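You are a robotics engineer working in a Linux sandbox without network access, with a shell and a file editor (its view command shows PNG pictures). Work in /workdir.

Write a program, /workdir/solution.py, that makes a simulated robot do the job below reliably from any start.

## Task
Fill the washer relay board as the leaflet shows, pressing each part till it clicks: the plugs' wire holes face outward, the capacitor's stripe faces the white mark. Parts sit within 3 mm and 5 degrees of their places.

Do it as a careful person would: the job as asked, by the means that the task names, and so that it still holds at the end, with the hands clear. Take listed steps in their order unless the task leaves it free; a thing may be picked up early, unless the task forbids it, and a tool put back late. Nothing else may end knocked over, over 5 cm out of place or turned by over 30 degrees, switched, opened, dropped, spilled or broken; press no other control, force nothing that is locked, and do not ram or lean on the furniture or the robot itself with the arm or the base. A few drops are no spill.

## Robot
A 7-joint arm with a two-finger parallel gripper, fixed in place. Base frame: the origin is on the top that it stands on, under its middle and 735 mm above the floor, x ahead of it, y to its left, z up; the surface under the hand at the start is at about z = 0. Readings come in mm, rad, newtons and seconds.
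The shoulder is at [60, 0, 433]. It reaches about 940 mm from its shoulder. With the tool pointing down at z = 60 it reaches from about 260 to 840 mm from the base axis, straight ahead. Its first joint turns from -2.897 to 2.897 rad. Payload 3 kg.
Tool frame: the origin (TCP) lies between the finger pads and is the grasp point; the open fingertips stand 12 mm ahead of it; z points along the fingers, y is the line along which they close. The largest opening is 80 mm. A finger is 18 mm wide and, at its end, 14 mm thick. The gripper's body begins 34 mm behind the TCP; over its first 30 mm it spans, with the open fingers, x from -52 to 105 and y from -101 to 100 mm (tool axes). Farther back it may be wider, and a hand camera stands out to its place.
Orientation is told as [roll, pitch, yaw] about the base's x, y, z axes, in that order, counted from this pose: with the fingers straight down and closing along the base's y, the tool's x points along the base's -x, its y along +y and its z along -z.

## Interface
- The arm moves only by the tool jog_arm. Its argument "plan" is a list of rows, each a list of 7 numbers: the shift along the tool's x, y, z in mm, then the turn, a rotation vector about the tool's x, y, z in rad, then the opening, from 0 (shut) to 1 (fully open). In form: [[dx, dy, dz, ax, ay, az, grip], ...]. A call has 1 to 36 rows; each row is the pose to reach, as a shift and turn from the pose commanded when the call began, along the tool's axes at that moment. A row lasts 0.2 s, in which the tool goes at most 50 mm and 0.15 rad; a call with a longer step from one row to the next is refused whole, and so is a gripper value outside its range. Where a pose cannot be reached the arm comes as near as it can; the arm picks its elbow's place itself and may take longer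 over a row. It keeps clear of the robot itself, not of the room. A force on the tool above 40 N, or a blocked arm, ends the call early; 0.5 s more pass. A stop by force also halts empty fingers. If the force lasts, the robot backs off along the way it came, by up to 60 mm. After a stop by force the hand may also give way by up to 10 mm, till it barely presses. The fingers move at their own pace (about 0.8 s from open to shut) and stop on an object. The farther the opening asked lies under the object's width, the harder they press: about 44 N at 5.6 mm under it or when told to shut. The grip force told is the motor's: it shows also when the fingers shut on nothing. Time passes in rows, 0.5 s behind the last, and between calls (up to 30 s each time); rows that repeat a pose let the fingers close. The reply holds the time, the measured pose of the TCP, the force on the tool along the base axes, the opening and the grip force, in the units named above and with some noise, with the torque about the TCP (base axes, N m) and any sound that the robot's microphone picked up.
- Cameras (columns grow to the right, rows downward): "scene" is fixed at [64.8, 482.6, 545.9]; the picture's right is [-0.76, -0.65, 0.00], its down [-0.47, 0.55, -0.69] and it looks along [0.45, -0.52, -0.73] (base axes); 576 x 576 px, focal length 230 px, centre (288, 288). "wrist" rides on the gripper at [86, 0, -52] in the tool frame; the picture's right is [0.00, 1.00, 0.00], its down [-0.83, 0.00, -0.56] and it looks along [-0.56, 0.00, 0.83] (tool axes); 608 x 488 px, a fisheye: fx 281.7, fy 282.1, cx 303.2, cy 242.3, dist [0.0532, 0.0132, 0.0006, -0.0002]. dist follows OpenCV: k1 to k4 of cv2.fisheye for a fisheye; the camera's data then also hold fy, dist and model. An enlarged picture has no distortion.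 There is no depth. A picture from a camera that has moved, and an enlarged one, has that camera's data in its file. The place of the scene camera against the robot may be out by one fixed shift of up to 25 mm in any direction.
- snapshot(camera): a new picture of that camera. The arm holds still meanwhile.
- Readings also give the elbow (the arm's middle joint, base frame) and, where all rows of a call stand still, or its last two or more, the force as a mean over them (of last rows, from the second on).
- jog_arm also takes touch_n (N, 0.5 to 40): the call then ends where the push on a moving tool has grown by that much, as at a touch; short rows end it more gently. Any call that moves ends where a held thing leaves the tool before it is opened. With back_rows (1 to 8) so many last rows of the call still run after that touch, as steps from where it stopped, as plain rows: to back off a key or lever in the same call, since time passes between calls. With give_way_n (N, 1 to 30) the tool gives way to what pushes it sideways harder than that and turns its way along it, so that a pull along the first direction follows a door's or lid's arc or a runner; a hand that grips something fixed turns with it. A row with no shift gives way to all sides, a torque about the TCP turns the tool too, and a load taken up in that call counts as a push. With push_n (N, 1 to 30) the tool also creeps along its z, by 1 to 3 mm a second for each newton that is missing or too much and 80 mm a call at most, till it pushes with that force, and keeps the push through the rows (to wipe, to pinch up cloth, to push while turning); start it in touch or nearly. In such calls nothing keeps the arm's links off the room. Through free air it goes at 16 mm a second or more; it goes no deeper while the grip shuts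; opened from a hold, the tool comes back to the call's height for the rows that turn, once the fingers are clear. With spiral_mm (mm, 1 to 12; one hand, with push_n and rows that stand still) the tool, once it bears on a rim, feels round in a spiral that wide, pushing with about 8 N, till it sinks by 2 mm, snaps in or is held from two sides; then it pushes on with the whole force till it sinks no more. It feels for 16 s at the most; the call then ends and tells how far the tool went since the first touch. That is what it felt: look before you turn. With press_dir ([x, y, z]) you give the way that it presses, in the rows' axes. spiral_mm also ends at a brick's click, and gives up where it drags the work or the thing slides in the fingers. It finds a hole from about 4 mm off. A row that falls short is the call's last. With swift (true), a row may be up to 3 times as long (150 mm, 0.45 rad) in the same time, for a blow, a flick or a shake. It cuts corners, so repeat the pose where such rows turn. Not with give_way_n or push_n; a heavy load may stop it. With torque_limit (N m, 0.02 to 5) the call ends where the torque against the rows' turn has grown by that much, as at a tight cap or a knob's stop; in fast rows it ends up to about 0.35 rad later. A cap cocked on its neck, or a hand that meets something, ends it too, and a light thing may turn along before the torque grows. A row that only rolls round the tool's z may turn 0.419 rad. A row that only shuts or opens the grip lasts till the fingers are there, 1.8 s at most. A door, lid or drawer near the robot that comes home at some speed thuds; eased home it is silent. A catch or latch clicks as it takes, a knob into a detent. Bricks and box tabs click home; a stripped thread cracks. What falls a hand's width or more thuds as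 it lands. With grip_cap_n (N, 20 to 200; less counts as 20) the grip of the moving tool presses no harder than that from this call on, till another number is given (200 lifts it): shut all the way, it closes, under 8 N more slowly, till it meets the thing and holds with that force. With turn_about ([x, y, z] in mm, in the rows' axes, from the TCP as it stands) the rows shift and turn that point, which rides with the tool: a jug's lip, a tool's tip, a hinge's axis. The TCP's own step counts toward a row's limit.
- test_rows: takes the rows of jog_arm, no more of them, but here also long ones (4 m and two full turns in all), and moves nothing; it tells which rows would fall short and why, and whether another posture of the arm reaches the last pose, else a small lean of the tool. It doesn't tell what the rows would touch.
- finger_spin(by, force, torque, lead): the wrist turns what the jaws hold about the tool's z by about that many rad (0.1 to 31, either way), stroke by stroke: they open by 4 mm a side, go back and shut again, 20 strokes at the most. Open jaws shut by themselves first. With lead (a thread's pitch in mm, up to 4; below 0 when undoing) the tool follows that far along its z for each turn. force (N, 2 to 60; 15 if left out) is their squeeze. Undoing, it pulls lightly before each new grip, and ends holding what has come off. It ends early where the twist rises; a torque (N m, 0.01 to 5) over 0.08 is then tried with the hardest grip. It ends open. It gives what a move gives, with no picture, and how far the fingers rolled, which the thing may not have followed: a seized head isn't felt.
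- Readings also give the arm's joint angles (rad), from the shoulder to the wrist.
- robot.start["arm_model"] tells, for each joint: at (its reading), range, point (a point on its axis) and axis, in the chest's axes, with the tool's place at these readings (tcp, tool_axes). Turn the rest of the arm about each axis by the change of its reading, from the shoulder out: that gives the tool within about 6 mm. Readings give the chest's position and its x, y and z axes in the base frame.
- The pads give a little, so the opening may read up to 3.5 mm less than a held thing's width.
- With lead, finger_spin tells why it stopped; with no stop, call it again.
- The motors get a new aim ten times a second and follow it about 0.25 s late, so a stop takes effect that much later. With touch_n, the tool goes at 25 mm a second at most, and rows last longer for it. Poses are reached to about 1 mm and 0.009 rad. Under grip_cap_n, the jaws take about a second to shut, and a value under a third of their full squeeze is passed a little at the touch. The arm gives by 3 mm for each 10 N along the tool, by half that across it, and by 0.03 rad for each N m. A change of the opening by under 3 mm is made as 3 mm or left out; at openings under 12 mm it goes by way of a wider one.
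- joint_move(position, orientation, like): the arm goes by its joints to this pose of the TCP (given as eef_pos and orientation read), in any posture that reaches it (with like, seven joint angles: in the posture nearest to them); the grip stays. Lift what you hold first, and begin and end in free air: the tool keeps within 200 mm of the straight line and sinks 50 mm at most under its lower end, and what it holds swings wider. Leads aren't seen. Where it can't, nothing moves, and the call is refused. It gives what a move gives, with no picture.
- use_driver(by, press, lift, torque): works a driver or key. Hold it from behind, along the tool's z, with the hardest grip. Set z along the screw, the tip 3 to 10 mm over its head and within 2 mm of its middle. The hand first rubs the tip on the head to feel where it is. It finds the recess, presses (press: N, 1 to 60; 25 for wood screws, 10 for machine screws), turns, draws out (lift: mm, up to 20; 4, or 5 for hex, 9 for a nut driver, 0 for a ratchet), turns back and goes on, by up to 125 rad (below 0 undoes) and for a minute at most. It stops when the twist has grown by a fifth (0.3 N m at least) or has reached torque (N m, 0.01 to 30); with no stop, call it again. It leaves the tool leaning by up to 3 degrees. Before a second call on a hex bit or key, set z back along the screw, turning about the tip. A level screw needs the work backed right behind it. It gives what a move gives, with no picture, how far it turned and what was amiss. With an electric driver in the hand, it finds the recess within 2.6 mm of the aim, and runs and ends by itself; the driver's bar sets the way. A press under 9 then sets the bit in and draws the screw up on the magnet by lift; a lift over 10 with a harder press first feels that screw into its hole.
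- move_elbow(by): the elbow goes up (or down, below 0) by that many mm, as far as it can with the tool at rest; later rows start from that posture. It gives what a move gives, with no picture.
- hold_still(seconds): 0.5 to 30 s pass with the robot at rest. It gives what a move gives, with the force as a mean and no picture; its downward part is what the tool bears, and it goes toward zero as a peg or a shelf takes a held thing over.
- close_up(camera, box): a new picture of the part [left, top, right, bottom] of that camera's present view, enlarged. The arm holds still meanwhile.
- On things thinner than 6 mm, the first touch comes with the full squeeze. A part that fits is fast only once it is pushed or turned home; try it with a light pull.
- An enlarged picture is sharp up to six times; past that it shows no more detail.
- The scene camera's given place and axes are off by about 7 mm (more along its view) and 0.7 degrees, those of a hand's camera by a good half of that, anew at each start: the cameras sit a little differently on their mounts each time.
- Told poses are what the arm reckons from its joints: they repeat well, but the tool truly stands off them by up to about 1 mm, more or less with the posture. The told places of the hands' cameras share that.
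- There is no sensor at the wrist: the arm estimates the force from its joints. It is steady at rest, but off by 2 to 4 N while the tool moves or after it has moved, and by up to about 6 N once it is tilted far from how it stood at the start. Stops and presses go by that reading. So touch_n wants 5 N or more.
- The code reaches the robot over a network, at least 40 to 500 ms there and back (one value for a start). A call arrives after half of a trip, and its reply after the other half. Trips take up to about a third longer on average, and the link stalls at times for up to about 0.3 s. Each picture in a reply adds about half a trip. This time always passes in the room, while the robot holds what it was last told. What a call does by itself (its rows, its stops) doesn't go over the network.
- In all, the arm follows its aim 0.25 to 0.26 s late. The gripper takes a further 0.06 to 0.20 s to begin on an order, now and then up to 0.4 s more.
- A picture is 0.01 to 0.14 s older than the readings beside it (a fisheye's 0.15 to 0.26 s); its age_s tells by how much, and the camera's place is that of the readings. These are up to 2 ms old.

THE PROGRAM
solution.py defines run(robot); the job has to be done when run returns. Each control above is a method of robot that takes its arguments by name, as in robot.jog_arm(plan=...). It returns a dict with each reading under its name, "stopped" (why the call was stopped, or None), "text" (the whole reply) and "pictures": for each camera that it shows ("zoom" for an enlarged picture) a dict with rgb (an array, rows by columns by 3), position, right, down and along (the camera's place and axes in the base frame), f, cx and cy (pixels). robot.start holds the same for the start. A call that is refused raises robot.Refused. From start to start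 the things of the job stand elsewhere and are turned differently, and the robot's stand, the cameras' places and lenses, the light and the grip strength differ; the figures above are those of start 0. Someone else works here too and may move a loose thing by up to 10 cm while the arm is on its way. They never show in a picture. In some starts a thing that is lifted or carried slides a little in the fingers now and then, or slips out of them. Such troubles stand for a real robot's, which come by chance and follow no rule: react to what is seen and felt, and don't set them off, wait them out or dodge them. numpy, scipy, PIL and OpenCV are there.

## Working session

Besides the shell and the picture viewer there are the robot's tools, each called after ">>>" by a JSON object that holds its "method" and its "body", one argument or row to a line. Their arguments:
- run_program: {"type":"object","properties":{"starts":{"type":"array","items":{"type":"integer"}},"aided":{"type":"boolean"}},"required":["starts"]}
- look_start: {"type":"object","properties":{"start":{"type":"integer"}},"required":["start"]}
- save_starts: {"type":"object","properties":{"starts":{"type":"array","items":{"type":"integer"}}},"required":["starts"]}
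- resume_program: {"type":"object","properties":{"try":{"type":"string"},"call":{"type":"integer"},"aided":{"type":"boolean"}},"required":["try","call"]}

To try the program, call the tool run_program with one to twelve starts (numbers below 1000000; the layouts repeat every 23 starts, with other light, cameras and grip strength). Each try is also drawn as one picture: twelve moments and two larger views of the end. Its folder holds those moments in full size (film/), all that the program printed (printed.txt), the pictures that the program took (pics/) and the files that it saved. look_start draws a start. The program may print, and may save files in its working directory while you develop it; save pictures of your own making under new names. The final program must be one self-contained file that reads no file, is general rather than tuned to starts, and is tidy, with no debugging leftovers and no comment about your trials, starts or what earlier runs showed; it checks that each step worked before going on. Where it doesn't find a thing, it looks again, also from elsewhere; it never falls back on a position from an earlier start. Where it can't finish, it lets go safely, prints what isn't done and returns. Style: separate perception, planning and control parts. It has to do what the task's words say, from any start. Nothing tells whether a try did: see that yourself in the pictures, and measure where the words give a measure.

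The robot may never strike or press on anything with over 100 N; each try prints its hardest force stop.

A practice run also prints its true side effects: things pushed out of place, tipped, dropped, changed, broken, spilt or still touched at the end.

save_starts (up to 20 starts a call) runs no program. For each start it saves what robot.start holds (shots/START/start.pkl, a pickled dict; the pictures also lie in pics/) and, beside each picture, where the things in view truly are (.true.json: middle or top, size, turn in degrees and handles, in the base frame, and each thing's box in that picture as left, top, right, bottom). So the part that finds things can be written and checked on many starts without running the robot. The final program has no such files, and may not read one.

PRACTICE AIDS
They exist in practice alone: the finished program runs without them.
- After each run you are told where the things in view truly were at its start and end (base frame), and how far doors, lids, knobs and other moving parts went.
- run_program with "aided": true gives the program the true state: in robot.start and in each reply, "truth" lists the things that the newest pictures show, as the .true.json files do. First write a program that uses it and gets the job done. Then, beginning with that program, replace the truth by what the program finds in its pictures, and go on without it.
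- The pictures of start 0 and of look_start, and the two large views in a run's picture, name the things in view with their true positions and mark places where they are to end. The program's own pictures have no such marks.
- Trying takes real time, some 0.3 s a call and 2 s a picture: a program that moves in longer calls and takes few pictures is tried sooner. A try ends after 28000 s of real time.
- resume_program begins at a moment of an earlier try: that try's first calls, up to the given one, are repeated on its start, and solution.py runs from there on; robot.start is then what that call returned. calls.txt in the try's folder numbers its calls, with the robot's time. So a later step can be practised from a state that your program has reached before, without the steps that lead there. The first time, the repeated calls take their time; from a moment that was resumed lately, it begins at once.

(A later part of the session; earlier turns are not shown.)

```bash
cd /workdir && cat src/t_arm.py src/u_observer.py
```

```text
# ======================================================================================
# Control: the arm, the fingers and the camera
# ======================================================================================

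class Blocked(Exception):
    """A motion could not be planned or did not go as planned; a pose of the tool may be to blame."""

    def __init__(self, why, tool=None):
        super().__init__(why)
        self.tool = tool


class Arm:
    """The robot's controls, with the pose that is commanded and the one that is measured."""

    def __init__(self, robot):
        self.robot, self.lens, self.clicks = robot, Lens(), 0
        self.read(robot.start)
        self.aim, self.grip_aim = self.tool, FULL_OPENING
        self.fisheye = robot.start["pictures"]["wrist"]
        self.at_rest = True

    def read(self, reply):
        self.reply = reply
        self.tool = pose(Rotation.from_euler("xyz", reply["orientation"]).as_matrix() @ TOOL_DOWN, reply["eef_pos"])
        self.joints = np.array(reply["joint angles"], float)
        self.opening = float(reply["gripper_width"])
        self.force = np.array(reply.get("mean force", reply["force"]), float)
        self.stopped = reply["stopped"] if "stopped" in reply else None
        self.clicks += any(sound in str(reply.get("heard")) for sound in ("snap", "click"))
        return reply

    def rows(self, tools, **options):
        """Goes through tool poses, one to a row. Tells whether it came to the last of them."""
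        changes = [inverse(self.aim) @ tool for tool in tools]
        plan = [[*map(float, change[:3, 3]), *map(float, turn_vector(change[:3, :3])), self.grip_aim / FULL_OPENING]
                for change in changes]
        try:
            self.read(self.robot.jog_arm(plan=plan, **options))
        except self.robot.Refused as refusal:
            raise Blocked(f"a motion was refused ({refusal})") from refusal
        if "row's line" in (self.stopped or ""):
            passed = [between(*row, share) for row in zip([self.aim, *tools], tools) for share in np.linspace(0, 1, 13)]
            self.aim = min(passed, key=lambda tool: gap(tool, self.tool)[0])
        else:
            self.aim = self.tool if self.stopped or "push_n" in options else tools[-1]
        self.at_rest = False
        return not self.stopped

    def line(self, target, step=25.0, rest=0, **options):
        """Goes straight to a pose, by at most a step to a row. Tells whether it came there."""
        distance, angle = gap(self.aim, target)
        count = int(np.ceil(max(distance / step, angle / min(0.13, step / 100), 1)))
        tools = [between(self.aim, target, (index + 1) / count) for index in range(count)] + [target] * rest
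        return all(self.rows(tools[first:first + 36], **options) for first in range(0, len(tools), 36))

    def rise(self, height, **options):
        return self.line(shifted(self.aim, Z * height), step=12, **options)

    def get_clear(self, space):
        """Takes the hand into free air if it is in a tight place."""
        way = space.way_out(self.tool, self.opening) if space.hand_room(self.tool, self.opening) < 1 else None
        if way is not None:
            self.line(shifted(self.aim, way), step=12, touch_n=20)

    def relax(self):
        """Stops pushing against whatever the tool bears on."""
        self.rows([self.tool])

    def grip(self, opening):
        self.grip_aim = float(np.clip(opening, 0, FULL_OPENING))
        self.rows([self.aim])

    def follow(self, way):
        """Goes by the joints through a list of postures."""
        for posture in way:
            self.swing(self.joints, posture)
            distance, angle = gap(self.tool, link_poses(posture)[-1])
            if self.stopped or distance > 6 or angle > 4 * DEG:
                raise Blocked(f"the arm didn't get there ({self.stopped or 'out of reach'})", link_poses(way[-1])[-1])

    def swing(self, start, end):
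        """Goes from posture to posture. A long or refused stretch is halved, and a short one is gone by rows."""
        span, tool = np.abs(end - start).max(), link_poses(end)[-1]
        if span < 1.1:
            angles = Rotation.from_matrix(tool[:3, :3] @ TOOL_DOWN).as_euler("xyz")
            try:
                self.read(self.robot.joint_move(position=tool[:3, 3].tolist(), orientation=angles.tolist(), like=end.tolist()))
                self.aim, self.at_rest = self.tool if self.stopped else tool, False
                return
            except self.robot.Refused:
                if span < 0.2:
                    self.line(tool)
                    return
        self.swing(start, (start + end) / 2)
        if not self.stopped:
            self.swing((start + end) / 2, end)

    def settle(self):
        if not self.at_rest:
            self.read(self.robot.hold_still(seconds=0.5))
            self.at_rest = True

    def snapshot(self):
        self.settle()
        picture = self.robot.snapshot(camera="wrist")["pictures"]["wrist"]
        return View(picture, self.lens, self.tool, self.opening)

    def close_up(self, point, radius):
        """An enlarged picture of what lies within a radius of a point."""
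        self.settle()
        wide, camera = View(self.fisheye, self.lens, self.tool, self.opening), self.tool @ CAMERA_MOUNT
        size = np.array(wide.rgb.shape[1::-1])
        half = np.clip(wide.focal[0] * np.arctan2(radius, np.linalg.norm(point - camera[:3, 3])), 50, 190)
        middle = np.clip(wide.pixels(point, camera @ nudge(self.lens.error)), half, size - half)
        box = [int(value) for value in (*(middle - half), *(middle + half))]
        picture = self.robot.close_up(camera="wrist", box=box)["pictures"]["zoom"]
        return View(picture, self.lens, self.tool, self.opening)


# ======================================================================================
# Control: going to look
# ======================================================================================

ABOVE_THE_BENCH = Space([Box.spanning((-1200, -1200, 0), (1200, 1200, 280))])
OVERVIEWS = np.array([(270, 0, 0), (330, 260, 0), (330, -260, 0), (180, 400, 0), (180, -400, 0)], float)
BOARD_SIDES = [(-90, 65), (190, 55), (-10, 55), (90, 80)]
STATIONS = np.array([(-290, -20, 0), (290, -20, 0)], float)
MORE_STATIONS = np.array([(0, 60, 0), (-280, 190, 0), (280, 190, 0), (-470, -90, 0), (470, -90, 0), (-260, -240, 0),
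                          (260, -240, 0)], float)
LEAST_AGREEMENT, MOST_LOOKS = 0.45, 5


class Observer:
    """Takes the pictures, and keeps the scene true to them."""

    def __init__(self, arm):
        self.arm, self.scene = arm, None
        self.wide_views, self.scans, self.sightings, self.rejected, self.last_seen = [], [], [], [], []

    def go_look(self, space, point, sights, **options):
        """Goes to one of some sights. Tells whether that could be done."""
        for _ in range(3):
            self.arm.get_clear(space)
            way = plan_look(space, self.arm.joints, self.arm.opening, point, sights, **options)
            if way is None:
                break
            try:
                self.arm.follow(way)
                return True
            except Blocked as trouble:
                space.mishaps.append(trouble.tool)
        return False

    def survey(self):
        """Finds the board and the things round it, and sights the parts."""
        self.arm.rise(max(390 - self.arm.tool[2, 3], 0))
        board = self.find_board()
        for point in apply(board, [(250, 130, 0), (-250, 130, 0)]):
            if self.go_look(ABOVE_THE_BENCH, point, overhead_sights(520)):
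                self.wide_views.append(self.arm.snapshot())
        self.map_bench(board)
        views, boards = self.view_board(BOARD_SIDES, 18)
        if len(views) < 2:
            raise Blocked("the board could not be measured")
        self.arm.lens.error, board, _ = calibrate(views, boards)
        self.arm.lens.balance = colour_balance(views, board)
        self.map_bench(board)
        for point in apply(board, STATIONS):
            if self.go_look(self.scene.space(), point, overhead_sights(380)):
                self.wide_views.append(self.arm.snapshot())
                self.scan(point, 0.3)
        self.map_heaps()

    def find_board(self):
        """The board's rough pose, seen from high above."""
        for point in OVERVIEWS:
            if self.go_look(ABOVE_THE_BENCH, point, [Sight(swing * DEG, np.pi / 2, 520, abs(swing) / 20) for swing in (0, -30, 30)]):
                board = self.recognise_board(point, 480)
                if board is not None:
                    return board
        raise Blocked("the board was not found")

    def recognise_board(self, point, reach):
        """The board's rough pose, if it is seen from here within reach of a point."""
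        self.wide_views.append(self.arm.snapshot())
        for guess in spot_board(self.wide_views[-1], point, reach):
            view = self.arm.close_up(guess[:3, 3], 150)
            board, agreement = fit_board(view, guess, self.scene.fitted_boxes(guess) if self.scene else ())
            if agreement > LEAST_AGREEMENT:
                if not self.scene:
                    self.arm.lens.balance = colour_balance([view], board)
                return level(view, board)
        return None

    def map_bench(self, board):
        leaflet = find_leaflet(self.wide_views, board)
        furniture = [UNSEEN_LEAFLET.placed(board)] if leaflet is None else leaflet_boxes(leaflet)
        self.scene = Scene(board, furniture, Heaps(self.wide_views, board, furniture))

    def map_heaps(self):
        """Looks from the side at each heap that lies near the fixture, and maps the heaps anew."""
        scene = self.scene
        for edge in scene.heaps.nearest_points:
            point = edge + unit(edge - scene.board[:3, 3]) * 20 + Z * 70
            if PLATE.placed(scene.board).distance(edge) < 110 and self.go_look(scene.space(), point, profile_sights(scene.board)):
                self.wide_views.append(self.arm.snapshot())
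        scene.heaps = Heaps(self.wide_views, scene.board, scene.furniture[:-len(FENCE)])

    def view_board(self, sides, reach):
        """Pictures of the board from some sides, and its pose in each of those that show it well."""
        scene, views, boards = self.scene, [], []
        middle = apply(scene.board, Z * SOCKET_TOP)
        targets = apply(scene.board, [(socket.x, socket.y, SOCKET_TOP) for socket in SOCKETS])
        space = Space([box.grown(reach) for box in scene.boxes()], scene.heaps, -reach, scene.mishaps)
        for side in sides:
            if self.go_look(space, middle, board_sights(scene.board, *side), targets=targets):
                view = self.arm.close_up(middle, 125 + max(reach - 20, 0))
                board, agreement = fit_board(view, scene.board, scene.screens(middle, within=160), reach, reach / 5 * DEG)
                if agreement > LEAST_AGREEMENT:
                    views.append(view)
                    boards.append(board)
        return views, boards

    def measure_board(self):
        """Finds the board again after it may have moved. Parts on the plate go along with it."""
        scene = self.scene
        for side in BOARD_SIDES[:3]:
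            views, boards = self.view_board([side], 24)
            if views:
                return scene.move_board(level(views[0], boards[0]))
        middle = scene.board[:3, 3]
        if self.go_look(scene.space(), middle, overhead_sights(430)):
            board = self.recognise_board(middle, 170)
            if board is not None:
                return scene.move_board(board)
        raise Blocked("the board was not found again")

    def scan(self, point, weakest, on_board=False):
        """Notes what could be a missing part among the things that are seen from here round a point."""
        scene, view, near = self.scene, self.arm.close_up(point, 240), []
        self.scans.append((point, view))
        for spot in find_spots(view, scene.board, point, 235, scene.furniture):
            ruled_out = [part.kind for part in self.rejected if np.linalg.norm((part.middle - spot.point)[:2]) < 12]
            kinds = [kind for kind in spot.kinds if kind in scene.missing() and kind not in ruled_out]
            over_board = FRAME.placed(scene.board).distance(spot.point) < 4
            if (spot.strength < weakest or not kinds or over_board > on_board or scene.has_part_at(spot.point, 17)
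                    or not scene.is_open_ground(spot.point)):
                continue
            around = spot.point + grid((-24, 24), (-24, 24), [0])
            views = [view for view in near if view.covers(view.pixels(around)).all()][:1] or [self.arm.close_up(spot.point, 45)]
            near += views
            for kind in kinds:
                place, score = locate(kind, views, spot.point, 13, scene.board, scene.screens(spot.point))
                if score > LEAST_SCORE:
                    self.sightings.append(Part(kind, place, score=score - 0.15 * over_board))

    def adopt(self, candidates):
        """Moves the first candidates for the missing parts into the scene, and gives them."""
        scene, adopted = self.scene, []
        for part in list(candidates):
            if part.kind in scene.missing() and scene.has_room_for(part):
                candidates.remove(part)
                scene.parts.append(part)
                adopted.append(part)
        return adopted

    def take_up_sightings(self):
        """Checks the likeliest sightings of missing parts from near by, and keeps those that prove true."""
        self.sightings.sort(key=lambda part: -part.score)
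        while self.adopt(self.sightings):
            self.inspect_all()
            self.sightings = [part for part in self.sightings if not any(
                other.kind is part.kind and gap(other.place, part.place)[0] < 12 for other in self.rejected)]
        self.sightings = []

    def search(self):
        """Looks for the missing parts: where they were last seen, then from more and more other places.

        If that fails, the likeliest of the things that didn't prove true are taken for them.
        """
        scene = self.scene
        stations = apply(scene.board, STATIONS)
        for point in [*self.last_seen[::-1], *stations, *apply(scene.home, MORE_STATIONS), *self.last_seen, *stations]:
            if not scene.missing():
                break
            before = [view for place, view in self.scans[-12:] if np.linalg.norm(place - point) < 60]
            if self.go_look(scene.space(), point, overhead_sights(380, before)):
                self.scan(point, 0.1, on_board=bool(self.last_seen) or len(before) > 1)
                self.take_up_sightings()
        for part in self.adopt(sorted((part for part in self.rejected if part.views), key=lambda part: -weight_of(part.score, part.views))):
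            part.known = True
        self.last_seen, self.rejected = [], []

    def lose(self, part):
        """Takes a part out of the scene that isn't where it was thought to be, or isn't one."""
        self.scene.parts.remove(part)
        if part.known:
            self.last_seen.append(part.middle * (1, 1, 0))
        else:
            self.rejected.append(part)

    def inspect_all(self):
        waiting = [part for part in self.scene.loose() if not part.seen]
        while waiting:
            part = min(waiting, key=lambda part: np.linalg.norm(part.middle - self.arm.tool[:3, 3]))
            waiting.remove(part)
            self.inspect(part)

    def inspect(self, part):
        """Looks at a part from near by till it is clear how it lies, or that it isn't there."""
        scene = self.scene
        while not part.sure and len(part.looks) < MOST_LOOKS and len(part.looks) - len(part.views) < 2 + bool(part.views):
            if not self.go_look(scene.space(), part.middle, part_sights(part), targets=part.skin[::5],
                                screens=[*scene.screens_of(part), scene.heaps, *scene.furniture]):
                break
            view = self.arm.close_up(part.middle, 36)
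            part.looks.append(unit(part.middle - view.eye))
            self.read(part, view)
            if not part.known and len(part.views) > 1 and self.is_another_kind(part):
                part.views = []
                break
            part.known |= len(part.views) > 1 and part.score > GOOD_SCORE
            part.sure &= part.known
        part.seen = True
        part.known |= bool(part.views) and part.score > PLAIN_SCORE
        part.sure |= part.last_moved > 0 and len(part.views) > 3
        if not part.known or part.looks and not part.views:
            self.lose(part)

    def read(self, part, view):
        """Takes a part's pose from a new picture and the earlier ones that show it."""
        screens = self.scene.screens_of(part)
        place, score, views = read_shape(part.kind, [*part.views, view], part.middle, self.scene.board, screens)
        if views and (len(views) > 1 or not part.views or score > part.score):
            part.place, clear = read_marks(part.kind, views, place, screens)
            part.score, part.views, part.sure = score, views, clear and len(views) > (1 if score > GOOD_SCORE else 2)

    def is_another_kind(self, part):
        screens = self.scene.screens_of(part)
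        return part.score < PLAIN_SCORE and any(
            locate(kind, part.views[-2:], part.middle, 12 if kind is HEAT_SINK else 5, self.scene.board, screens)[1]
            > part.score + 0.04 for kind in rivals(part.kind))

    def confirm(self, part):
        """Takes a last look at a part from above it, and tells whether it still lies as it did, as far as can be seen.

        A part that failed this once and was then found again is trusted.
        """
        view, screens = self.arm.close_up(part.middle, 32), self.scene.screens_of(part)
        if view.shows(part.skin, screens).mean() < 0.4:
            return True
        place, score = relocate(part.kind, view, part.place, 4, screens)
        distance, angle = gap(place, part.place)
        if score > LEAST_SCORE and distance < 4 and angle < 7 * DEG:
            part.place = place
        elif not part.unconfirmed:
            part.unconfirmed = True
            part.doubt()
            return False
        part.unconfirmed = False
        return True

    def measure_held(self, kind, held):
        """The pose in the tool's frame of the part between the fingers."""
        view = self.arm.close_up(apply(self.arm.tool, held[:3, 3]), 27)
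        view.opening = width_of(kind, held) + 2 * HAND_BLUR + 0.4
        found, score = locate_held(kind, view, held)
        held = found if score > LEAST_SCORE else held
        if kind is CAPACITOR and (view.tool @ held)[2, 2] > 0.9:
            held = inverse(view.tool) @ align_vents([view], view.tool @ held)
        return held

    def measure_socket(self, socket, load):
        """The pose of the board as it is seen from above one of its sockets."""
        scene = self.scene
        middle = apply(scene.board, (socket.x, socket.y, SOCKET_TOP))
        view = self.arm.close_up(middle, 85)
        board, agreement = fit_board(view, scene.board, scene.screens(middle, within=250) + load, 4, 0)
        if agreement < LEAST_AGREEMENT:
            raise Blocked(f"socket {socket.name} isn't where it was")
        return board

    def finds_seated(self, part, socket):
        """Looks at a part anew, and tells whether it sits in a socket the right way round."""
        part.doubt()
        self.inspect(part)
        distance, angle = gap(part.place, nearest_seat(self.scene.board, socket, part.place))
        return part in self.scene.parts and part.sure and distance < 2 and angle < 5 * DEG
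```

```bash
cd /workdir && cat src/v_hand.py src/w_job.py
```

```text
# ======================================================================================
# Control: taking parts, setting them down and pressing them home
# ======================================================================================

TOUCH = 8.0
PRESSES = (29.0, 37.0)
LONGEST_PUSH, ARM_GIVE = 13, 2.5


class Hand:
    """Carries out moves, and checks each stage by sight, by feel or by ear."""

    def __init__(self, arm, observer):
        self.arm, self.observer, self.scene = arm, observer, observer.scene
        self.part, self.held = None, None

    def make(self, move):
        self.take(move)
        self.travel(move.bring)
        if move.socket:
            self.fit(move)
        else:
            self.set_down(move.bring, move.held)

    def take(self, move):
        arm, part, reach = self.arm, move.part, move.take
        arm.grip(reach.opening)
        arm.follow(move.way)
        if not self.observer.confirm(part):
            raise Blocked(f"the {part.kind.name} isn't as it was")
        tool = part.place @ inverse(move.held)
        arm.line(shifted(tool, reach.back))
        if not arm.line(tool, step=5, touch_n=TOUCH + 1):
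            part.doubt()
            arm.line(shifted(tool, reach.back), step=10)
            raise Blocked(f"the fingers met something on their way to the {part.kind.name}", reach.tool)
        lying = inverse(arm.tool) @ part.place
        arm.grip(0)
        held = gripped(part.kind, lying, arm.opening)
        if held is None:
            self.miss(part)
            arm.grip(reach.opening)
            arm.line(shifted(tool, reach.back), step=10)
            raise Blocked(f"the fingers didn't close on the {part.kind.name} as they should", reach.tool)
        self.part, self.held, part.empty_grips = part, held, 0
        part.earlier_places.append(part.place)
        self.scene.parts.remove(part)
        if not arm.line(shifted(tool, reach.back), step=10):
            raise Blocked(f"the {part.kind.name} didn't come up", reach.tool)

    def miss(self, part):
        """After a grip that failed: doubts how the part lies or, if the fingers keep shutting on nothing, that it is one."""
        part.doubt()
        part.empty_grips += self.arm.opening < 3
        if part.empty_grips == 3:
            part.known = False
            self.observer.lose(part)

    def travel(self, reach):
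        """Goes to the start of a reach, with the part that is held."""
        arm, load = self.arm, self.part and load_of(self.part.kind, self.held)
        order = np.argsort(reach.costs_from(arm.joints))
        ways = (self.scene.space(give=give).path(arm.joints, reach.joints[index], arm.opening, load)
                for give in GIVES for index in (order[0], order[len(order) // 2]))
        way = next((way for way in ways if way is not None), None)
        if way is None:
            raise Blocked("there is no clear way", reach.tool)
        arm.follow(way)

    def look_at_load(self):
        if not fits_the_jaws(self.part.kind, self.held, self.arm.opening):
            raise Blocked(f"the {self.part.kind.name} has slipped")
        self.held = self.observer.measure_held(self.part.kind, self.held)

    def let_go(self, place, opening, back):
        """Opens the fingers and draws back, leaving the part at about a pose."""
        part, self.part = self.part, None
        part.place = place
        self.scene.parts.append(part)
        self.arm.relax()
        self.arm.grip(opening)
        self.arm.line(shifted(self.arm.aim, back), step=9)
        return part

    def swing_since(self, planned):
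        """How far the held part is swung between the pads from a planned pose."""
        return turn_vector(self.held[:3, :3] @ planned[:3, :3].T)[1]

    def set_down(self, reach, planned):
        """Lowers the held part till it touches the ground, leaning as it was planned to, and lets it go."""
        arm, kind = self.arm, self.part.kind
        self.look_at_load()
        ground = apply(reach.tool @ planned, part_skin(kind))[:, 2].min()
        space = self.scene.space(give=35)
        for share in (1, 0.5, 0):
            tool = reach.tool @ pose(turn(Y * -self.swing_since(planned) * share))
            tool = shifted(tool, Z * (ground - apply(tool @ self.held, part_skin(kind))[:, 2].min()))
            if space.hand_room(tool, reach.opening) > -FINGER_MARGIN:
                break
        if not arm.line(shifted(tool, Z * 4), step=6, touch_n=TOUCH + 2):
            arm.line(reach.start, step=10)
            raise Blocked(f"the place for the {kind.name} isn't free", reach.tool)
        arm.line(shifted(tool, Z * -2), step=1, touch_n=6)
        self.let_go(coming_to_rest(kind, tool @ self.held), reach.opening, reach.back).doubt()

    def fit(self, move):
        """Brings the held part into its socket and presses it till it clicks."""
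        arm, socket, kind = self.arm, move.socket, self.part.kind
        for _ in range(3):
            self.look_at_load()
            board = self.observer.measure_socket(socket, [kind.box.grown(1).placed(arm.tool @ self.held)])
            seat = nearest_seat(board, socket, move.bring.tool @ self.held)
            clicks = arm.clicks
            depth = self.press(self.seating(move, board, seat))
            if arm.clicks > clicks or depth < 2:
                break
            arm.relax()
            arm.line(move.bring.start, step=9)
        else:
            raise Blocked(f"the {kind.name} doesn't go into {socket.name}", move.bring.tool)
        part = self.let_go(self.scene.board @ inverse(board) @ seat, move.bring.opening, move.bring.back)
        if arm.clicks == clicks:
            self.press_on_top(part, move.bring.tool)
        if arm.clicks == clicks and not self.observer.finds_seated(part, socket):
            raise Blocked(f"the {kind.name} doesn't sit in {socket.name}")
        part.socket, part.views = socket, []

    def seating(self, move, board, seat):
        """The tool's pose that seats the held part. Where room is short, the socket has to right a small swing."""
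        space, swing = self.scene.space(give=35), np.clip(self.swing_since(move.held), -6 * DEG, 6 * DEG)
        for share in (0, 0.5, 1):
            tool = seat @ inverse(pose(turn(Y * -swing * share) @ self.held[:3, :3], self.held[:3, 3]))
            if space.hand_room(self.scene.board @ inverse(board) @ tool, move.bring.opening) > -1.5:
                return tool
        raise Blocked(f"the {self.part.kind.name} sits badly in the fingers")

    def press(self, tool):
        """Lowers the held part towards its seat, feels for the socket if it meets the rim, and presses.

        Gives the height over the seat at which the tool ended.
        """
        arm, clicks = self.arm, self.arm.clicks

        def height():
            return arm.tool[2, 3] - tool[2, 3]

        arm.line(shifted(tool, Z * 20))
        if not arm.line(shifted(tool, Z * 8), step=4, touch_n=TOUCH + 2):
            return height()
        arm.line(shifted(tool, Z * -5), step=1, touch_n=TOUCH)
        if height() > 3 and arm.clicks == clicks:
            arm.rows([arm.aim] * 4, push_n=28, spiral_mm=4, press_dir=(-Z @ arm.aim[:3, :3]).tolist())
        for force in PRESSES:
            if arm.clicks == clicks and height() < 3:
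                arm.line(shifted(arm.aim, Z * -12), step=1, touch_n=force)
        return height()

    def press_on_top(self, part, like):
        """Presses a part home with the shut fingertips."""
        arm = self.arm
        tips = finger_points(0) @ like[:3, :3].T
        lowest = tips[tips[:, 2] < tips[:, 2].min() + 1].mean(0)
        tool = pose(like[:3, :3], part.middle + Z * part.kind.half[2] - lowest)
        arm.grip(0)
        arm.line(shifted(tool, Z * 12))
        arm.line(shifted(tool, Z * -12), step=1, touch_n=PRESSES[-1])
        arm.line(shifted(tool, Z * 25), step=9)
        arm.grip(40)

    def come_beside(self, reach, what):
        """Brings the shut fingertips down beside something that is to be pushed."""
        arm = self.arm
        arm.grip(0)
        self.travel(reach)
        if not arm.line(reach.tool, step=5, touch_n=TOUCH + 1):
            arm.line(reach.start, step=10)
            raise Blocked(f"the fingers met something on their way to the {what}", reach.tool)

    def nudge(self, part, reach, shift):
        """Shoves a part along the ground."""
        arm, way = self.arm, unit(shift)
        self.come_beside(reach, part.kind.name)
        through = arm.line(shifted(reach.tool, shift + way * NUDGE_GAP), step=3, touch_n=TOUCH + 2)
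        part.place = shifted(part.place, way * max((arm.tool - reach.tool)[:3, 3] @ way - NUDGE_GAP, 0))
        part.doubt()
        arm.line(shifted(arm.tool, -way * NUDGE_GAP), step=3)
        arm.line(shifted(arm.aim, reach.back), step=9)
        if not through:
            raise Blocked(f"the {part.kind.name} doesn't slide", reach.tool)

    def push(self, push):
        """Pushes the fixture along the first stretch of a stroke, and looks where it has gone.

        The push counts as failed till the fixture is seen to have followed.
        """
        arm, scene, reach, boards = self.arm, self.scene, push.reach, push.boards[:LONGEST_PUSH + 1]
        scene.failed_pushes.append(reach.tool)
        self.come_beside(reach, "fixture")
        for part in swept_parts(scene, boards, 4):
            part.doubt()
        tools = boards @ shifted(push.tool, push.stroke.inward * ARM_GIVE)
        through = arm.rows(list(tools), touch_n=PRESSES[-1])
        reached = np.argmin([gap(tool, arm.tool)[0] for tool in tools])
        scene.move_board(boards[reached])
        back = shifted(arm.tool, scene.board[:3, :3] @ push.stroke.inward * -PUSH_GAP)
        arm.rows([between(back, shifted(back, reach.back), share) for share in np.linspace(0, 1, 5)])
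        if not through:
            raise Blocked("the fixture doesn't slide")
        self.observer.measure_board()
        gone = (apply(inverse(boards[0]) @ scene.board, push.stroke.contact) - push.stroke.contact) @ push.stroke.inward
        if gone > SLIDE_STEP * (len(boards) - 1) / 4:
            scene.failed_pushes.pop()

    def recover(self):
        """After a mishap: gets clear, and sets down what is still held or notes where it was lost."""
        arm = self.arm
        if self.scene.space(give=35).hand_room(arm.tool, arm.opening) < 3:
            arm.relax()
            arm.rise(25, touch_n=20)
        arm.get_clear(self.scene.space())
        if not self.still_holds():
            return
        self.part.place = arm.tool @ self.held
        for reach in emergency_reaches(self.scene, self.part, self.held, arm.tool):
            try:
                self.travel(reach)
                return self.set_down(reach, self.held)
            except Blocked:
                if not self.still_holds():
                    return
        self.put_down_here()

    def still_holds(self):
        """Whether a part is between the fingers. If it has dropped out of them, the place is noted for the search."""
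        arm = self.arm
        if self.part and arm.opening < min(self.part.kind.size) - 5:
            self.observer.last_seen.append(arm.tool[:3, 3] * (1, 1, 0))
            self.part = None
            arm.grip(FULL_OPENING / 2)
        return self.part is not None

    def put_down_here(self):
        """Lowers the held part straight down till it touches something, and lets it go."""
        arm, start = self.arm, self.arm.aim
        arm.line(shifted(start, -Z * start[2, 3]), step=2, touch_n=TOUCH + 2)
        self.let_go(arm.tool @ self.held, arm.opening + 12, start[:3, 3] - arm.tool[:3, 3]).doubt()

    def withdraw(self):
        """Takes the hand up and away from the board."""
        if not self.observer.go_look(self.scene.space(), self.scene.board[:3, 3], overhead_sights(380)):
            self.arm.rise(60, touch_n=20)


# ======================================================================================
# The job, step by step
# ======================================================================================

MOST_MOVES, MOST_PUSHES = 20, 16
# A picture that shows nothing of what is expected can also make a calculation fail.
TROUBLES = (Blocked, ArithmeticError, LookupError, ValueError, cv2.error)


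class Fitter:
    """Fills the sockets in the leaflet's order, and leaves the bench as it was."""

    def __init__(self, arm):
        self.arm, self.observer = arm, Observer(arm)
        self.scene = self.hand = None
        self.unsettled, self.strokes_left = False, []

    def work(self):
        self.observer.survey()
        self.scene, self.hand = self.observer.scene, Hand(self.arm, self.observer)
        self.attempt(self.observer.take_up_sightings)
        self.attempt(self.observer.search)
        for socket in SOCKETS:
            if not self.fill(socket):
                break
        self.slide(out_of_place)
        self.attempt(self.hand.withdraw)

    def attempt(self, action, *arguments):
        """Does something and gives its result, or gets clear and gives None if it goes wrong."""
        try:
            return action(*arguments)
        except TROUBLES as trouble:
            print(f"Trouble: {trouble}.")
            if getattr(trouble, "tool", None) is not None:
                self.scene.mishaps.append(trouble.tool)
            self.unsettled = True
            self.hand.recover()
            return None

    def fill(self, socket):
        """Fills a socket. The longer that takes, the more is done to make room for the hand."""
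        for count in range(MOST_MOVES):
            if count % 7 == 6 or not can_be_filled(self.scene):
                self.slide(functools.partial(lack_of_room, urgency=2 + count / 3), give=min(20 + 8 * count, 44))
            self.attempt(self.advance, socket)
            if socket not in self.scene.empty_sockets():
                return True
        return False

    def catch_up(self):
        """Makes sure of the board's place after a mishap, and of how the parts lie."""
        if self.unsettled:
            self.observer.measure_board()
            self.unsettled = False
        self.observer.inspect_all()

    def advance(self, socket):
        """Does the next thing that brings a socket nearer to being filled."""
        scene = self.scene
        self.catch_up()
        if socket.kind in scene.missing():
            self.observer.search()
        parts = sorted(scene.loose(socket.kind), key=lambda part: (not part.sure, not part.upright, -part.last_moved))
        if not parts:
            raise Blocked(f"no {socket.kind.name} is found")
        if not any(self.move(part, socket) for part in parts):
            self.free(parts[0])

    def move(self, part, socket=None):
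        """Brings a part a move nearer to a socket, or else onto free ground. Tells whether there was a way."""
        move = plan_move(self.scene, part, socket, self.arm.joints, self.arm.opening)
        if move:
            part.last_moved = self.arm.reply["t"]
            self.hand.make(move)
        return bool(move)

    def free(self, part):
        """Makes room round a part that the hand can't get at, by the first means that is possible."""
        neighbours = [other for other in self.scene.loose() if other is not part and gap(other.place, part.place)[0] < 75]
        neighbours.sort(key=lambda other: gap(other.place, part.place)[0])
        if not (self.draw_out(part, ELBOW_ROOM) or any(self.move(other) for other in [*neighbours, part])
                or self.nudge(part) or self.draw_out(part, FULL_ROOM)):
            part.doubt()
            raise Blocked(f"there is no way to take the {part.kind.name}")

    def nudge(self, part):
        """Shoves a part to where it can be taken. Tells whether there was a way."""
        nudge = plan_nudge(self.scene, part)
        if nudge:
            self.hand.nudge(part, *nudge)
        return bool(nudge)

    def draw_out(self, part, distance):
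        """Slides the fixture to bring a part on it to a distance from the stand. Tells whether anything was done."""
        return (part in self.scene.riders() and STAND_SHADOW.distance(part.middle) < distance - 7
                and self.slide(functools.partial(lack_of_room, urgency=1, stuck=part, wanted=distance)))

    def slide(self, grief_in, give=20):
        """Pushes the fixture as long as that lessens the grief in the scene. Tells whether anything was done."""
        steps = 0
        while steps < MOST_PUSHES and self.attempt(self.slide_further, grief_in, give) is not False:
            steps += 1
        self.scene.kept_free, self.scene.stuck, self.scene.failed_pushes, self.strokes_left = [], [], [], []
        return steps > 0

    def slide_further(self, grief_in, give):
        """Clears the fixture's way or, once it is clear, pushes it. Tells whether either was called for."""
        scene = self.scene
        self.catch_up()
        pushes = plan_slide(scene, grief_in(scene), give, self.strokes_left)
        self.strokes_left = [(push.stroke, len(push.boards) - 1) for push in pushes]
        scene.kept_free = [board for push in pushes for board in push.boards[::2]]
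        in_the_way = list(dict.fromkeys(part for push in pushes for part in push.in_the_way))
        scene.stuck += [part for part in in_the_way if not self.move(part)]
        if pushes and not in_the_way:
            stroke, length = self.strokes_left[0]
            self.hand.push(pushes[0])
            self.strokes_left[:1] = [(stroke, length - LONGEST_PUSH)] * (length > LONGEST_PUSH)
        return bool(pushes)


def run(robot):
    fitter = Fitter(Arm(robot))
    try:
        fitter.work()
    except TROUBLES as trouble:
        print(f"Stopped: {trouble}.")
        if fitter.hand and fitter.hand.still_holds():
            fitter.hand.put_down_here()
    empty = fitter.scene.empty_sockets() if fitter.scene else SOCKETS
    print("Not done: " + ", ".join(socket.name for socket in empty) if empty else "The board is filled.")
```

```bash
cd /workdir && cat src/d_views.py src/e_board.py
```

```text
# ======================================================================================
# Perception: pictures, and fitting wire models to them
# ======================================================================================

CAMERA_MOUNT = pose(turn(Y * -0.5974) @ turn(Z * np.pi / 2), (86.4, 0, -51.8))
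HAND_BLUR = 2.5
# For each colour its hue and that hue's half width in degrees, and its least saturation.
HUES = {"orange": (22, 8, 0.36), "yellow": (49, 7, 0.4), "green": (137, 25, 0.17), "red": (-3, 13, 0.3),
        "blue": (226, 13, 0.3)}


def nudge(change):
    """The pose of a small shift and turn, given as six numbers."""
    return pose(turn(change[3:6]), change[:3])


class Lens:
    """What all pictures of the hand's camera share: the error of its mount and its colour cast."""

    def __init__(self):
        self.error = np.zeros(6)
        self.balance = np.ones(3, np.float32)


class View:
    """One picture of the hand's camera, with the hand as it stood."""

    def __init__(self, picture, lens, tool, opening):
        self.rgb, self.lens, self.tool, self.opening = np.asarray(picture["rgb"]), lens, tool, opening
        axes = np.column_stack([picture[name] for name in ("right", "down", "along")])
        self.told = pose(Rotation.from_matrix(axes).as_matrix(), picture["position"])
        self.focal = np.array([picture["f"], picture.get("fy", picture["f"])], float)
        self.centre = np.array([picture["cx"], picture["cy"]], float)
        self.bend = picture.get("dist") if "fish" in str(picture.get("model")) else None

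    @property
    def camera(self):
        return self.told @ nudge(self.lens.error)

    @property
    def eye(self):
        return self.camera[:3, 3]

    def pixels(self, points, camera=None):
        seen = apply(inverse(self.camera if camera is None else camera), points)
        if self.bend is None:
            return seen[..., :2] / np.maximum(seen[..., 2:], 1e-3) * self.focal + self.centre
        angle = np.arctan2(np.linalg.norm(seen[..., :2], axis=-1, keepdims=True), seen[..., 2:])
        radius = angle * (1 + sum(k * angle ** (2 * n + 2) for n, k in enumerate(self.bend)))
        return unit(seen[..., :2]) * radius * self.focal + self.centre

    def scale(self, point):
        """Pixels to a millimetre at a point."""
        offset = point - self.told[:3, 3]
        return self.focal[0] / (max(offset @ self.told[:3, 2], 20) if self.bend is None else np.linalg.norm(offset))

    def covers(self, pixels, border=2):
        inside = ((pixels > border) & (pixels < np.array(self.rgb.shape[1::-1]) - 1 - border)).all(-1)
        return inside if self.bend is None else inside & (np.linalg.norm(pixels - self.centre, axis=-1) < 322)

    def shows(self, points, screens=()):
        """Whether points lie in the picture with neither the hand, the robot nor a screen before them."""
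        shown, eye = self.covers(self.pixels(points)), self.eye
        hand = [box.grown(HAND_BLUR).placed(self.tool) for box in finger_boxes(self.opening) + HAND_BODY[:1]]
        for box in [*hand, *BASE_BOXES, *screens]:
            shown &= ~box.hides(points, eye)
        return shown

    def layer(self, name):
        """The picture as "tones", whose contrast counts alike in light and shade, as "hues", in which shadows
        and creases have no edges, or as its likeness to a named colour."""
        if name == "tones":
            return cv2.GaussianBlur(np.log(self.rgb.astype(np.float32) + 24), (0, 0), 0.8)
        if name == "hues":
            return cv2.GaussianBlur(tints(self.rgb), (0, 0), 1.2)
        return likeness(cv2.GaussianBlur(self.rgb * self.lens.balance, (0, 0), 1.0), name)[..., None]

    def colours(self, points):
        """The colours seen at points, freed from the camera's cast."""
        return sample(self.rgb, self.pixels(points)).astype(np.float32) * self.lens.balance


def tints(colours):
    """Red and blue against green, on a logarithmic scale: a colour without its brightness."""
    tones = np.log(np.asarray(colours, np.float32) + 8)
    return tones[..., ::2] - tones[..., 1:2]


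def ramp(values, zero, one):
    return np.clip((values - zero) / (one - zero), 0, 1)


def likeness(image, colour):
    """How much each pixel of a balanced picture looks like a colour, from 0 to 1."""
    hue, saturation, value = cv2.split(cv2.cvtColor(image / np.float32(255), cv2.COLOR_RGB2HSV))
    if colour in HUES:
        middle, width, palest = HUES[colour]
        return (ramp(np.abs(wrap(hue - middle, 360)), width + 2, width - 2) * ramp(saturation, palest - 0.05, palest + 0.05)
                * ramp(value, 0.04, 0.08))
    light = value / np.percentile(value[::4, ::4], 75)
    warmth = (image[..., 0] - image[..., 2]) / (255 * value + 8)
    if colour == "black":
        return np.maximum(ramp(light, 0.42, 0.25), ramp(np.abs(warmth), 0.12, 0.06) * ramp(light, 0.95, 0.55))
    return ramp(warmth, -0.02, 0.04) * ramp(saturation, 0.3, 0.2) * ramp(light, 0.3, 0.55)


def sample(image, pixels):
    flat = np.asarray(pixels, np.float32).reshape(-1, 2)
    padded = np.zeros((-(-len(flat) // 1024) * 1024 or 1024, 2), np.float32)
    padded[:len(flat)] = flat
    values = cv2.remap(image, padded.reshape(-1, 1024, 2), None, cv2.INTER_LINEAR, borderMode=cv2.BORDER_REPLICATE)
    return values.reshape(len(padded), -1)[:len(flat)].reshape(*np.shape(pixels)[:-1], *image.shape[2:])


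@dataclass
class Wire:
    """Points on the edges of a body, each with the edge's direction and the normals of its two faces."""
    points: np.ndarray
    tangents: np.ndarray
    normals: np.ndarray
    smooth: np.ndarray

    @staticmethod
    def joined(wires):
        return Wire(*map(np.concatenate, zip(*(vars(wire).values() for wire in wires))))

    @staticmethod
    def line(start, end, normals, step, smooth=False):
        count = max(1, round(np.linalg.norm(end - start) / step))
        points = start + (end - start) * ((np.arange(count) + 0.5) / count)[:, None]
        return Wire(points, np.tile(unit(end - start), (count, 1)), np.tile(normals, (count, 1, 1)),
                    np.full(count, smooth))

    @staticmethod
    def prism(outline, low, high, step):
        """A convex outline, anticlockwise, drawn up from one height to another."""
        corners = np.column_stack([outline, np.zeros(len(outline))])
        sides = unit(np.cross(np.roll(corners, -1, 0) - corners, Z))
        wires = []
        for start, end, side, before in zip(corners, np.roll(corners, -1, 0), sides, np.roll(sides, 1, 0)):
            wires += [Wire.line(start + Z * high, end + Z * high, (side, Z), step),
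                      Wire.line(start + Z * low, end + Z * low, (side, -Z), step),
                      Wire.line(start + Z * low, start + Z * high, (side, before), step, side @ before > 0.9)]
        return Wire.joined(wires)

    @staticmethod
    def drawn(outline, height, step):
        """An outline that lies on a level face."""
        corners = np.column_stack([outline, np.full(len(outline), height)])
        return Wire.joined([Wire.line(a, b, (Z, Z), step) for a, b in zip(corners, np.roll(corners, -1, 0))])

    def only(self, chosen):
        return Wire(*(values[chosen] for values in vars(self).values()))

    def placed(self, matrix):
        return Wire(apply(matrix, self.points), self.tangents @ matrix[:3, :3].T, self.normals @ matrix[:3, :3].T,
                    self.smooth)

    def facing(self, eye):
        """Which points can be seen from the eye, and which of them lie on the body's outline."""
        front = np.einsum("nki,ni->nk", self.normals, unit(eye - self.points)) > 0
        outline = front[:, 0] != front[:, 1]
        return outline | (front[:, 0] & ~self.smooth), outline


def rectangle(length, width):
    return np.array([(1, 1), (-1, 1), (-1, -1), (1, -1)]) * (length / 2, width / 2)


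def circle(diameter, corners=36):
    angles = np.arange(corners) * 2 * np.pi / corners
    return np.column_stack([np.cos(angles), np.sin(angles)]) * diameter / 2


def edge_profiles(view, wire, reach, camera, layer):
    """Pixels and picture normals of a placed wire, and the contrast at steps along each normal."""
    pixels = view.pixels(wire.points, camera)
    along = unit(view.pixels(wire.points + 0.2 * wire.tangents, camera) - pixels)
    across = along[:, ::-1] * (1, -1)
    scale = view.scale(wire.points.mean(0))
    step = max(0.5, 0.12 * scale)
    offsets = np.arange(-int(reach * scale / step) - 3, int(reach * scale / step) + 4) * step
    places = pixels[:, None] + across[:, None] * offsets[:, None]
    along = along[:, None] * max(1, 0.4 * scale)
    tones = sum(sample(view.layer(layer), places + along * shift) for shift in (-1, 0, 1)) / 3
    return pixels, across, offsets[2:-2], np.linalg.norm(tones[:, 4:] - tones[:, :-4], axis=-1)


def nearest_edges(view, wire, reach, camera, layer):
    """For each point of a placed wire, the pixel of the likeliest edge, the normal there and a weight."""
    pixels, across, offsets, contrast = edge_profiles(view, wire, reach, camera, layer)
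    peaks = (contrast[:, 1:-1] >= contrast[:, :-2]) & (contrast[:, 1:-1] > contrast[:, 2:])
    merit = peaks * np.sqrt(contrast[:, 1:-1]) * np.exp(-0.7 * (offsets[1:-1] / offsets[-1]) ** 2)
    best, rows = merit.argmax(1) + 1, np.arange(len(pixels))
    before, peak, after = (contrast[rows, best + k] for k in (-1, 0, 1))
    finer = np.clip((after - before) / (2 * (2 * peak - before - after) + 1e-6), -0.5, 0.5)
    found = pixels + across * (offsets[best] + finer * (offsets[1] - offsets[0]))[:, None]
    return found, across, peaks.any(1) * np.clip((peak - 0.04) / 0.16, 0, 1)


def fit_wire(views, wire_for, arrange, values, leeway, reaches, layer="tones"):
    """Adjusts values till a wire model lies on the edges in the pictures.

    wire_for(view, place) gives the points of the model to use, and arrange(values, index) the poses of the
    model and of the camera for a view. Values leave zero by about their leeway. Gives the values, and the
    share of the model's points that lie on an edge.
    """
    values, leeway = np.array(values, float), np.array(leeway, float)
    steps = np.diag(np.minimum(leeway, 1) * 1e-3)
    agreement = 0.0
    for reach in reaches:
        slopes, misses, weights = [], [], []
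        for index, view in enumerate(views):
            place, camera = arrange(values, index)
            wire = wire_for(view, place)
            if len(wire.points) < 8:
                continue
            found, across, weight = nearest_edges(view, wire.placed(place), reach, camera, layer)
            across = across / view.scale(apply(place, wire.points.mean(0)))

            def miss(trial):
                model, eye = arrange(trial, index)
                return ((found - view.pixels(apply(model, wire.points), eye)) * across).sum(1)

            misses.append(miss(values))
            slopes.append(np.column_stack([(misses[-1] - miss(values + step)) / step.sum() for step in steps]))
            weights.append(weight)
        if not misses:
            break
        slope, left, weight = np.concatenate(slopes), np.concatenate(misses), np.concatenate(weights)
        change = np.zeros(len(values))
        for spread in (0.6, 0.4, 0.3):
            trust = weight / (1 + ((left - slope @ change) / (spread * reach)) ** 2) ** 2
            change = np.linalg.solve(slope.T @ (slope * trust[:, None]) + np.diag(leeway ** -2),
                                     slope.T @ (trust * left) - values / leeway ** 2)
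        values += change
        agreement = np.mean(np.minimum(2 * weight, 1) * np.exp(-((left - slope @ change) / 0.45) ** 2))
    return values, agreement


def visible_wire(wire, screens=(), outline=False):
    """A chooser of those points of a wire, or of its outline, that a view shows."""
    def choose(view, place):
        placed = wire.placed(place)
        return wire.only(placed.facing(view.eye)[outline] & view.shows(placed.points, screens))
    return choose


def shifted_pixels(view, points, shifts):
    """The pixels of points under each of many small shifts."""
    pixels = view.pixels(points)
    slopes = (view.pixels(points + np.eye(3)[:, None]) - pixels).reshape(3, -1)
    return (pixels.ravel() + shifts @ slopes).reshape(len(shifts), -1, 2).astype(np.float32)


def edge_merits(view, wire, shifts, blur, layer):
    """How well a placed wire lies within a blur of the picture's edges under each shift, from 0 to 1."""
    wire = wire.only(slice(None, None, max(1, len(wire.points) // 200)))
    across = unit(view.pixels(wire.points + 0.2 * wire.tangents) - view.pixels(wire.points))[:, ::-1] * (1, -1)
    side = (across * max(1.0, blur * view.scale(wire.points.mean(0)))).astype(np.float32)
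    places = shifted_pixels(view, wire.points, shifts)
    step = sample(view.layer(layer), places + side) - sample(view.layer(layer), places - side)
    return (np.minimum(np.einsum("snc,snc->sn", step, step) / 0.36, 1) ** 0.25).mean(1)


# ======================================================================================
# Perception: the board
# ======================================================================================

def outline_of(kind, margin=0.0):
    length, width = 2 * (kind.half[:2] + margin)
    return circle(length) if kind.round else rectangle(length, width)


def socket_wire(socket):
    tight = 0.3 if socket.kind.round else 0.0
    walls = Wire.prism(outline_of(socket.kind, SOCKET_WALL - tight), BOARD_TOP, SOCKET_TOP, 1.6)
    mouth = Wire.drawn(outline_of(socket.kind, SOCKET_PLAY - tight), SOCKET_TOP, 1.6)
    return Wire.joined([walls, mouth]).placed(flat_pose(socket.x, socket.y, 0))


BOARD_WIRE = Wire.joined([socket_wire(socket) for socket in SOCKETS]
                         + [Wire.drawn(rectangle(*2 * (FRAME.half[:2] - inset)), FRAME_TOP, 5) for inset in (0, RIM_WIDTH)])
SOCKET_TINTS = {"F1": (-0.7, -0.4), "J1": (1.0, 0.1), "J3": (-0.4, 0.6)}
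BOARD_TINT, PLATE_TINT = (0.3, -0.9), (-0.15, 0.15)


def ground_points(frame, half_x, half_y, step, height):
    """A level grid of points round a frame's origin, as rows along y and columns along x."""
    xs, ys = np.meshgrid(np.arange(-half_x, half_x + 1e-6, step), np.arange(-half_y, half_y + 1e-6, step))
    return apply(frame, np.stack([xs, ys, np.full_like(xs, height)], -1))


def board_pattern(points):
    """The tints of the empty board and of its surroundings at points in its axes, and where they are known."""
    x, y = np.abs(points[..., 0]), np.abs(points[..., 1])
    pattern = np.zeros((*x.shape, 2), np.float32)
    pattern[(x > FRAME.half[0]) | (y > FRAME.half[1])] = PLATE_TINT
    pattern[(x < FRAME.half[0] - RIM_WIDTH) & (y < FRAME.half[1] - RIM_WIDTH)] = BOARD_TINT
    for socket in SOCKETS:
        inside = (np.abs(points[..., :2] - (socket.x, socket.y)) < socket.kind.half[:2] + SOCKET_WALL).all(-1)
        pattern[inside] = SOCKET_TINTS.get(socket.name, (0, 0))
    return pattern, (x < 175) & (y < PLATE.half[1])


def spot_board(view, around, reach, step=4.0):
    """Rough poses of the board near a place, by its colours; the likeliest comes first."""
    ground = ground_points(pose(None, (*around[:2], 0)), reach + 196, reach + 196, step, SOCKET_FLOOR)
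    shown = view.shows(ground).astype(np.float32)[..., None]
    seen = np.clip(tints(view.colours(ground)), -1.1, 1.1) * shown

    def sums(image, pattern):
        return cv2.matchTemplate(image.astype(np.float32), pattern.astype(np.float32), cv2.TM_CCORR)

    found = []
    for yaw in np.arange(0, 360, 4) * DEG:
        pattern, known = board_pattern(ground_points(flat_pose(0, 0, -yaw), 196, 196, step, 0))
        pattern = (pattern - pattern[known].mean(0)) * known[..., None]
        count = sums(shown, known) + 1
        means = [sums(seen[..., channel], known) / count for channel in (0, 1)]
        spread = sums((seen ** 2).sum(-1), known) - count * (means[0] ** 2 + means[1] ** 2)
        match = sums(seen, pattern) - sum(means[channel] * sums(shown, pattern[..., channel]) for channel in (0, 1))
        match /= np.sqrt((np.maximum(spread, 0) + 0.02 * known.sum()) * (pattern ** 2).sum())
        row, column = np.unravel_index(match.argmax(), match.shape)
        found.append((match.max(), flat_pose(*ground[row + len(pattern) // 2, column + len(pattern) // 2, :2], yaw)))
    distinct = []
    for _, place in sorted(found, key=lambda entry: -entry[0]):
        if all(gap(place, other)[0] > 40 or gap(place, other)[1] > 1 for other in distinct):
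            distinct.append(place)
    return distinct[:4]


def fit_board(view, guess, screens=(), reach=16.0, swing=4 * DEG):
    """The board's pose as one picture shows it, and the share of its edges that were found."""
    outlines = visible_wire(BOARD_WIRE, screens, outline=True)
    wire = outlines(view, guess)
    if len(wire.points) < 60:
        return guess, 0.0
    turned = [guess @ flat_pose(0, 0, angle) for angle in np.arange(-swing, swing + 1e-6, 2 * DEG)]
    shifts = grid(*[spaced(-reach, reach, 2.0)] * 2, [0])
    merits = np.array([edge_merits(view, wire.placed(place), shifts, 2.0, "hues") for place in turned])
    which_turn, which_shift = np.unravel_index(merits.argmax(), merits.shape)
    start = shifted(turned[which_turn], shifts[which_shift] + Z * SOCKET_TOP)

    def arrange(values, _):
        return start @ nudge(values) @ pose(None, -Z * SOCKET_TOP), view.camera

    leeway = (5, 5, 5, 0.02, 0.02, 0.03)
    change, _ = fit_wire([view], outlines, arrange, np.zeros(6), leeway, (5, 4, 3, 2), "hues")
    change, agreement = fit_wire([view], visible_wire(BOARD_WIRE, screens), arrange, change, leeway, (1.4, 1, 0.8, 0.8))
    return arrange(change, 0)[0], agreement


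def level(view, board):
    """The level pose at the board's true height that looks like a fitted one."""
    middle = apply(board, Z * SOCKET_TOP)
    ray = middle - view.eye
    return flat_pose(*(middle + ray * (SOCKET_TOP - middle[2]) / ray[2])[:2], yaw_of(board))


def calibrate(views, boards):
    """The error of the camera's mount and the board's pose that explain the poses fitted in several pictures."""
    marks = grid((-70, 70), (-42, 38), [SOCKET_TOP])
    seen = [view.pixels(apply(board, marks)) for view, board in zip(views, boards)]
    start = level(views[0], boards[0])

    def misses(values):
        board = start @ nudge(values[6:])
        rows = [(view.pixels(apply(board, marks), view.told @ nudge(values[:6])) - pixels).ravel()
                / view.scale(board[:3, 3]) / 0.5 for view, pixels in zip(views, seen)]
        return np.concatenate([*rows, values / (4, 4, 4, 0.008, 0.008, 0.008, 50, 50, 0.5, 0.002, 0.002, 1)])

    values = optimize.least_squares(misses, np.zeros(12), x_scale=(1, 1, 1, 0.005, 0.005, 0.005) * 2).x
    board = start @ nudge(values[6:])
    return values[:6], flat_pose(*board[:2, 3], yaw_of(board)), np.abs(misses(values)[:-12]).max() * 0.5


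def colour_balance(views, board):
    """Factors for red, green and blue that make the grey sockets' rims grey."""
    rims = apply(board, np.concatenate([
        Wire.drawn(outline_of(socket.kind, 1.8), SOCKET_TOP, 2).points + (socket.x, socket.y, 0)
        for socket in SOCKETS if socket.y > -20]))
    colours = np.concatenate([sample(view.rgb, view.pixels(rims[view.shows(rims)])) for view in views])
    red, blue = np.exp(-np.median(tints(colours[colours.max(1) < 250]), 0))
    return np.array([red, 1, blue], np.float32)
```

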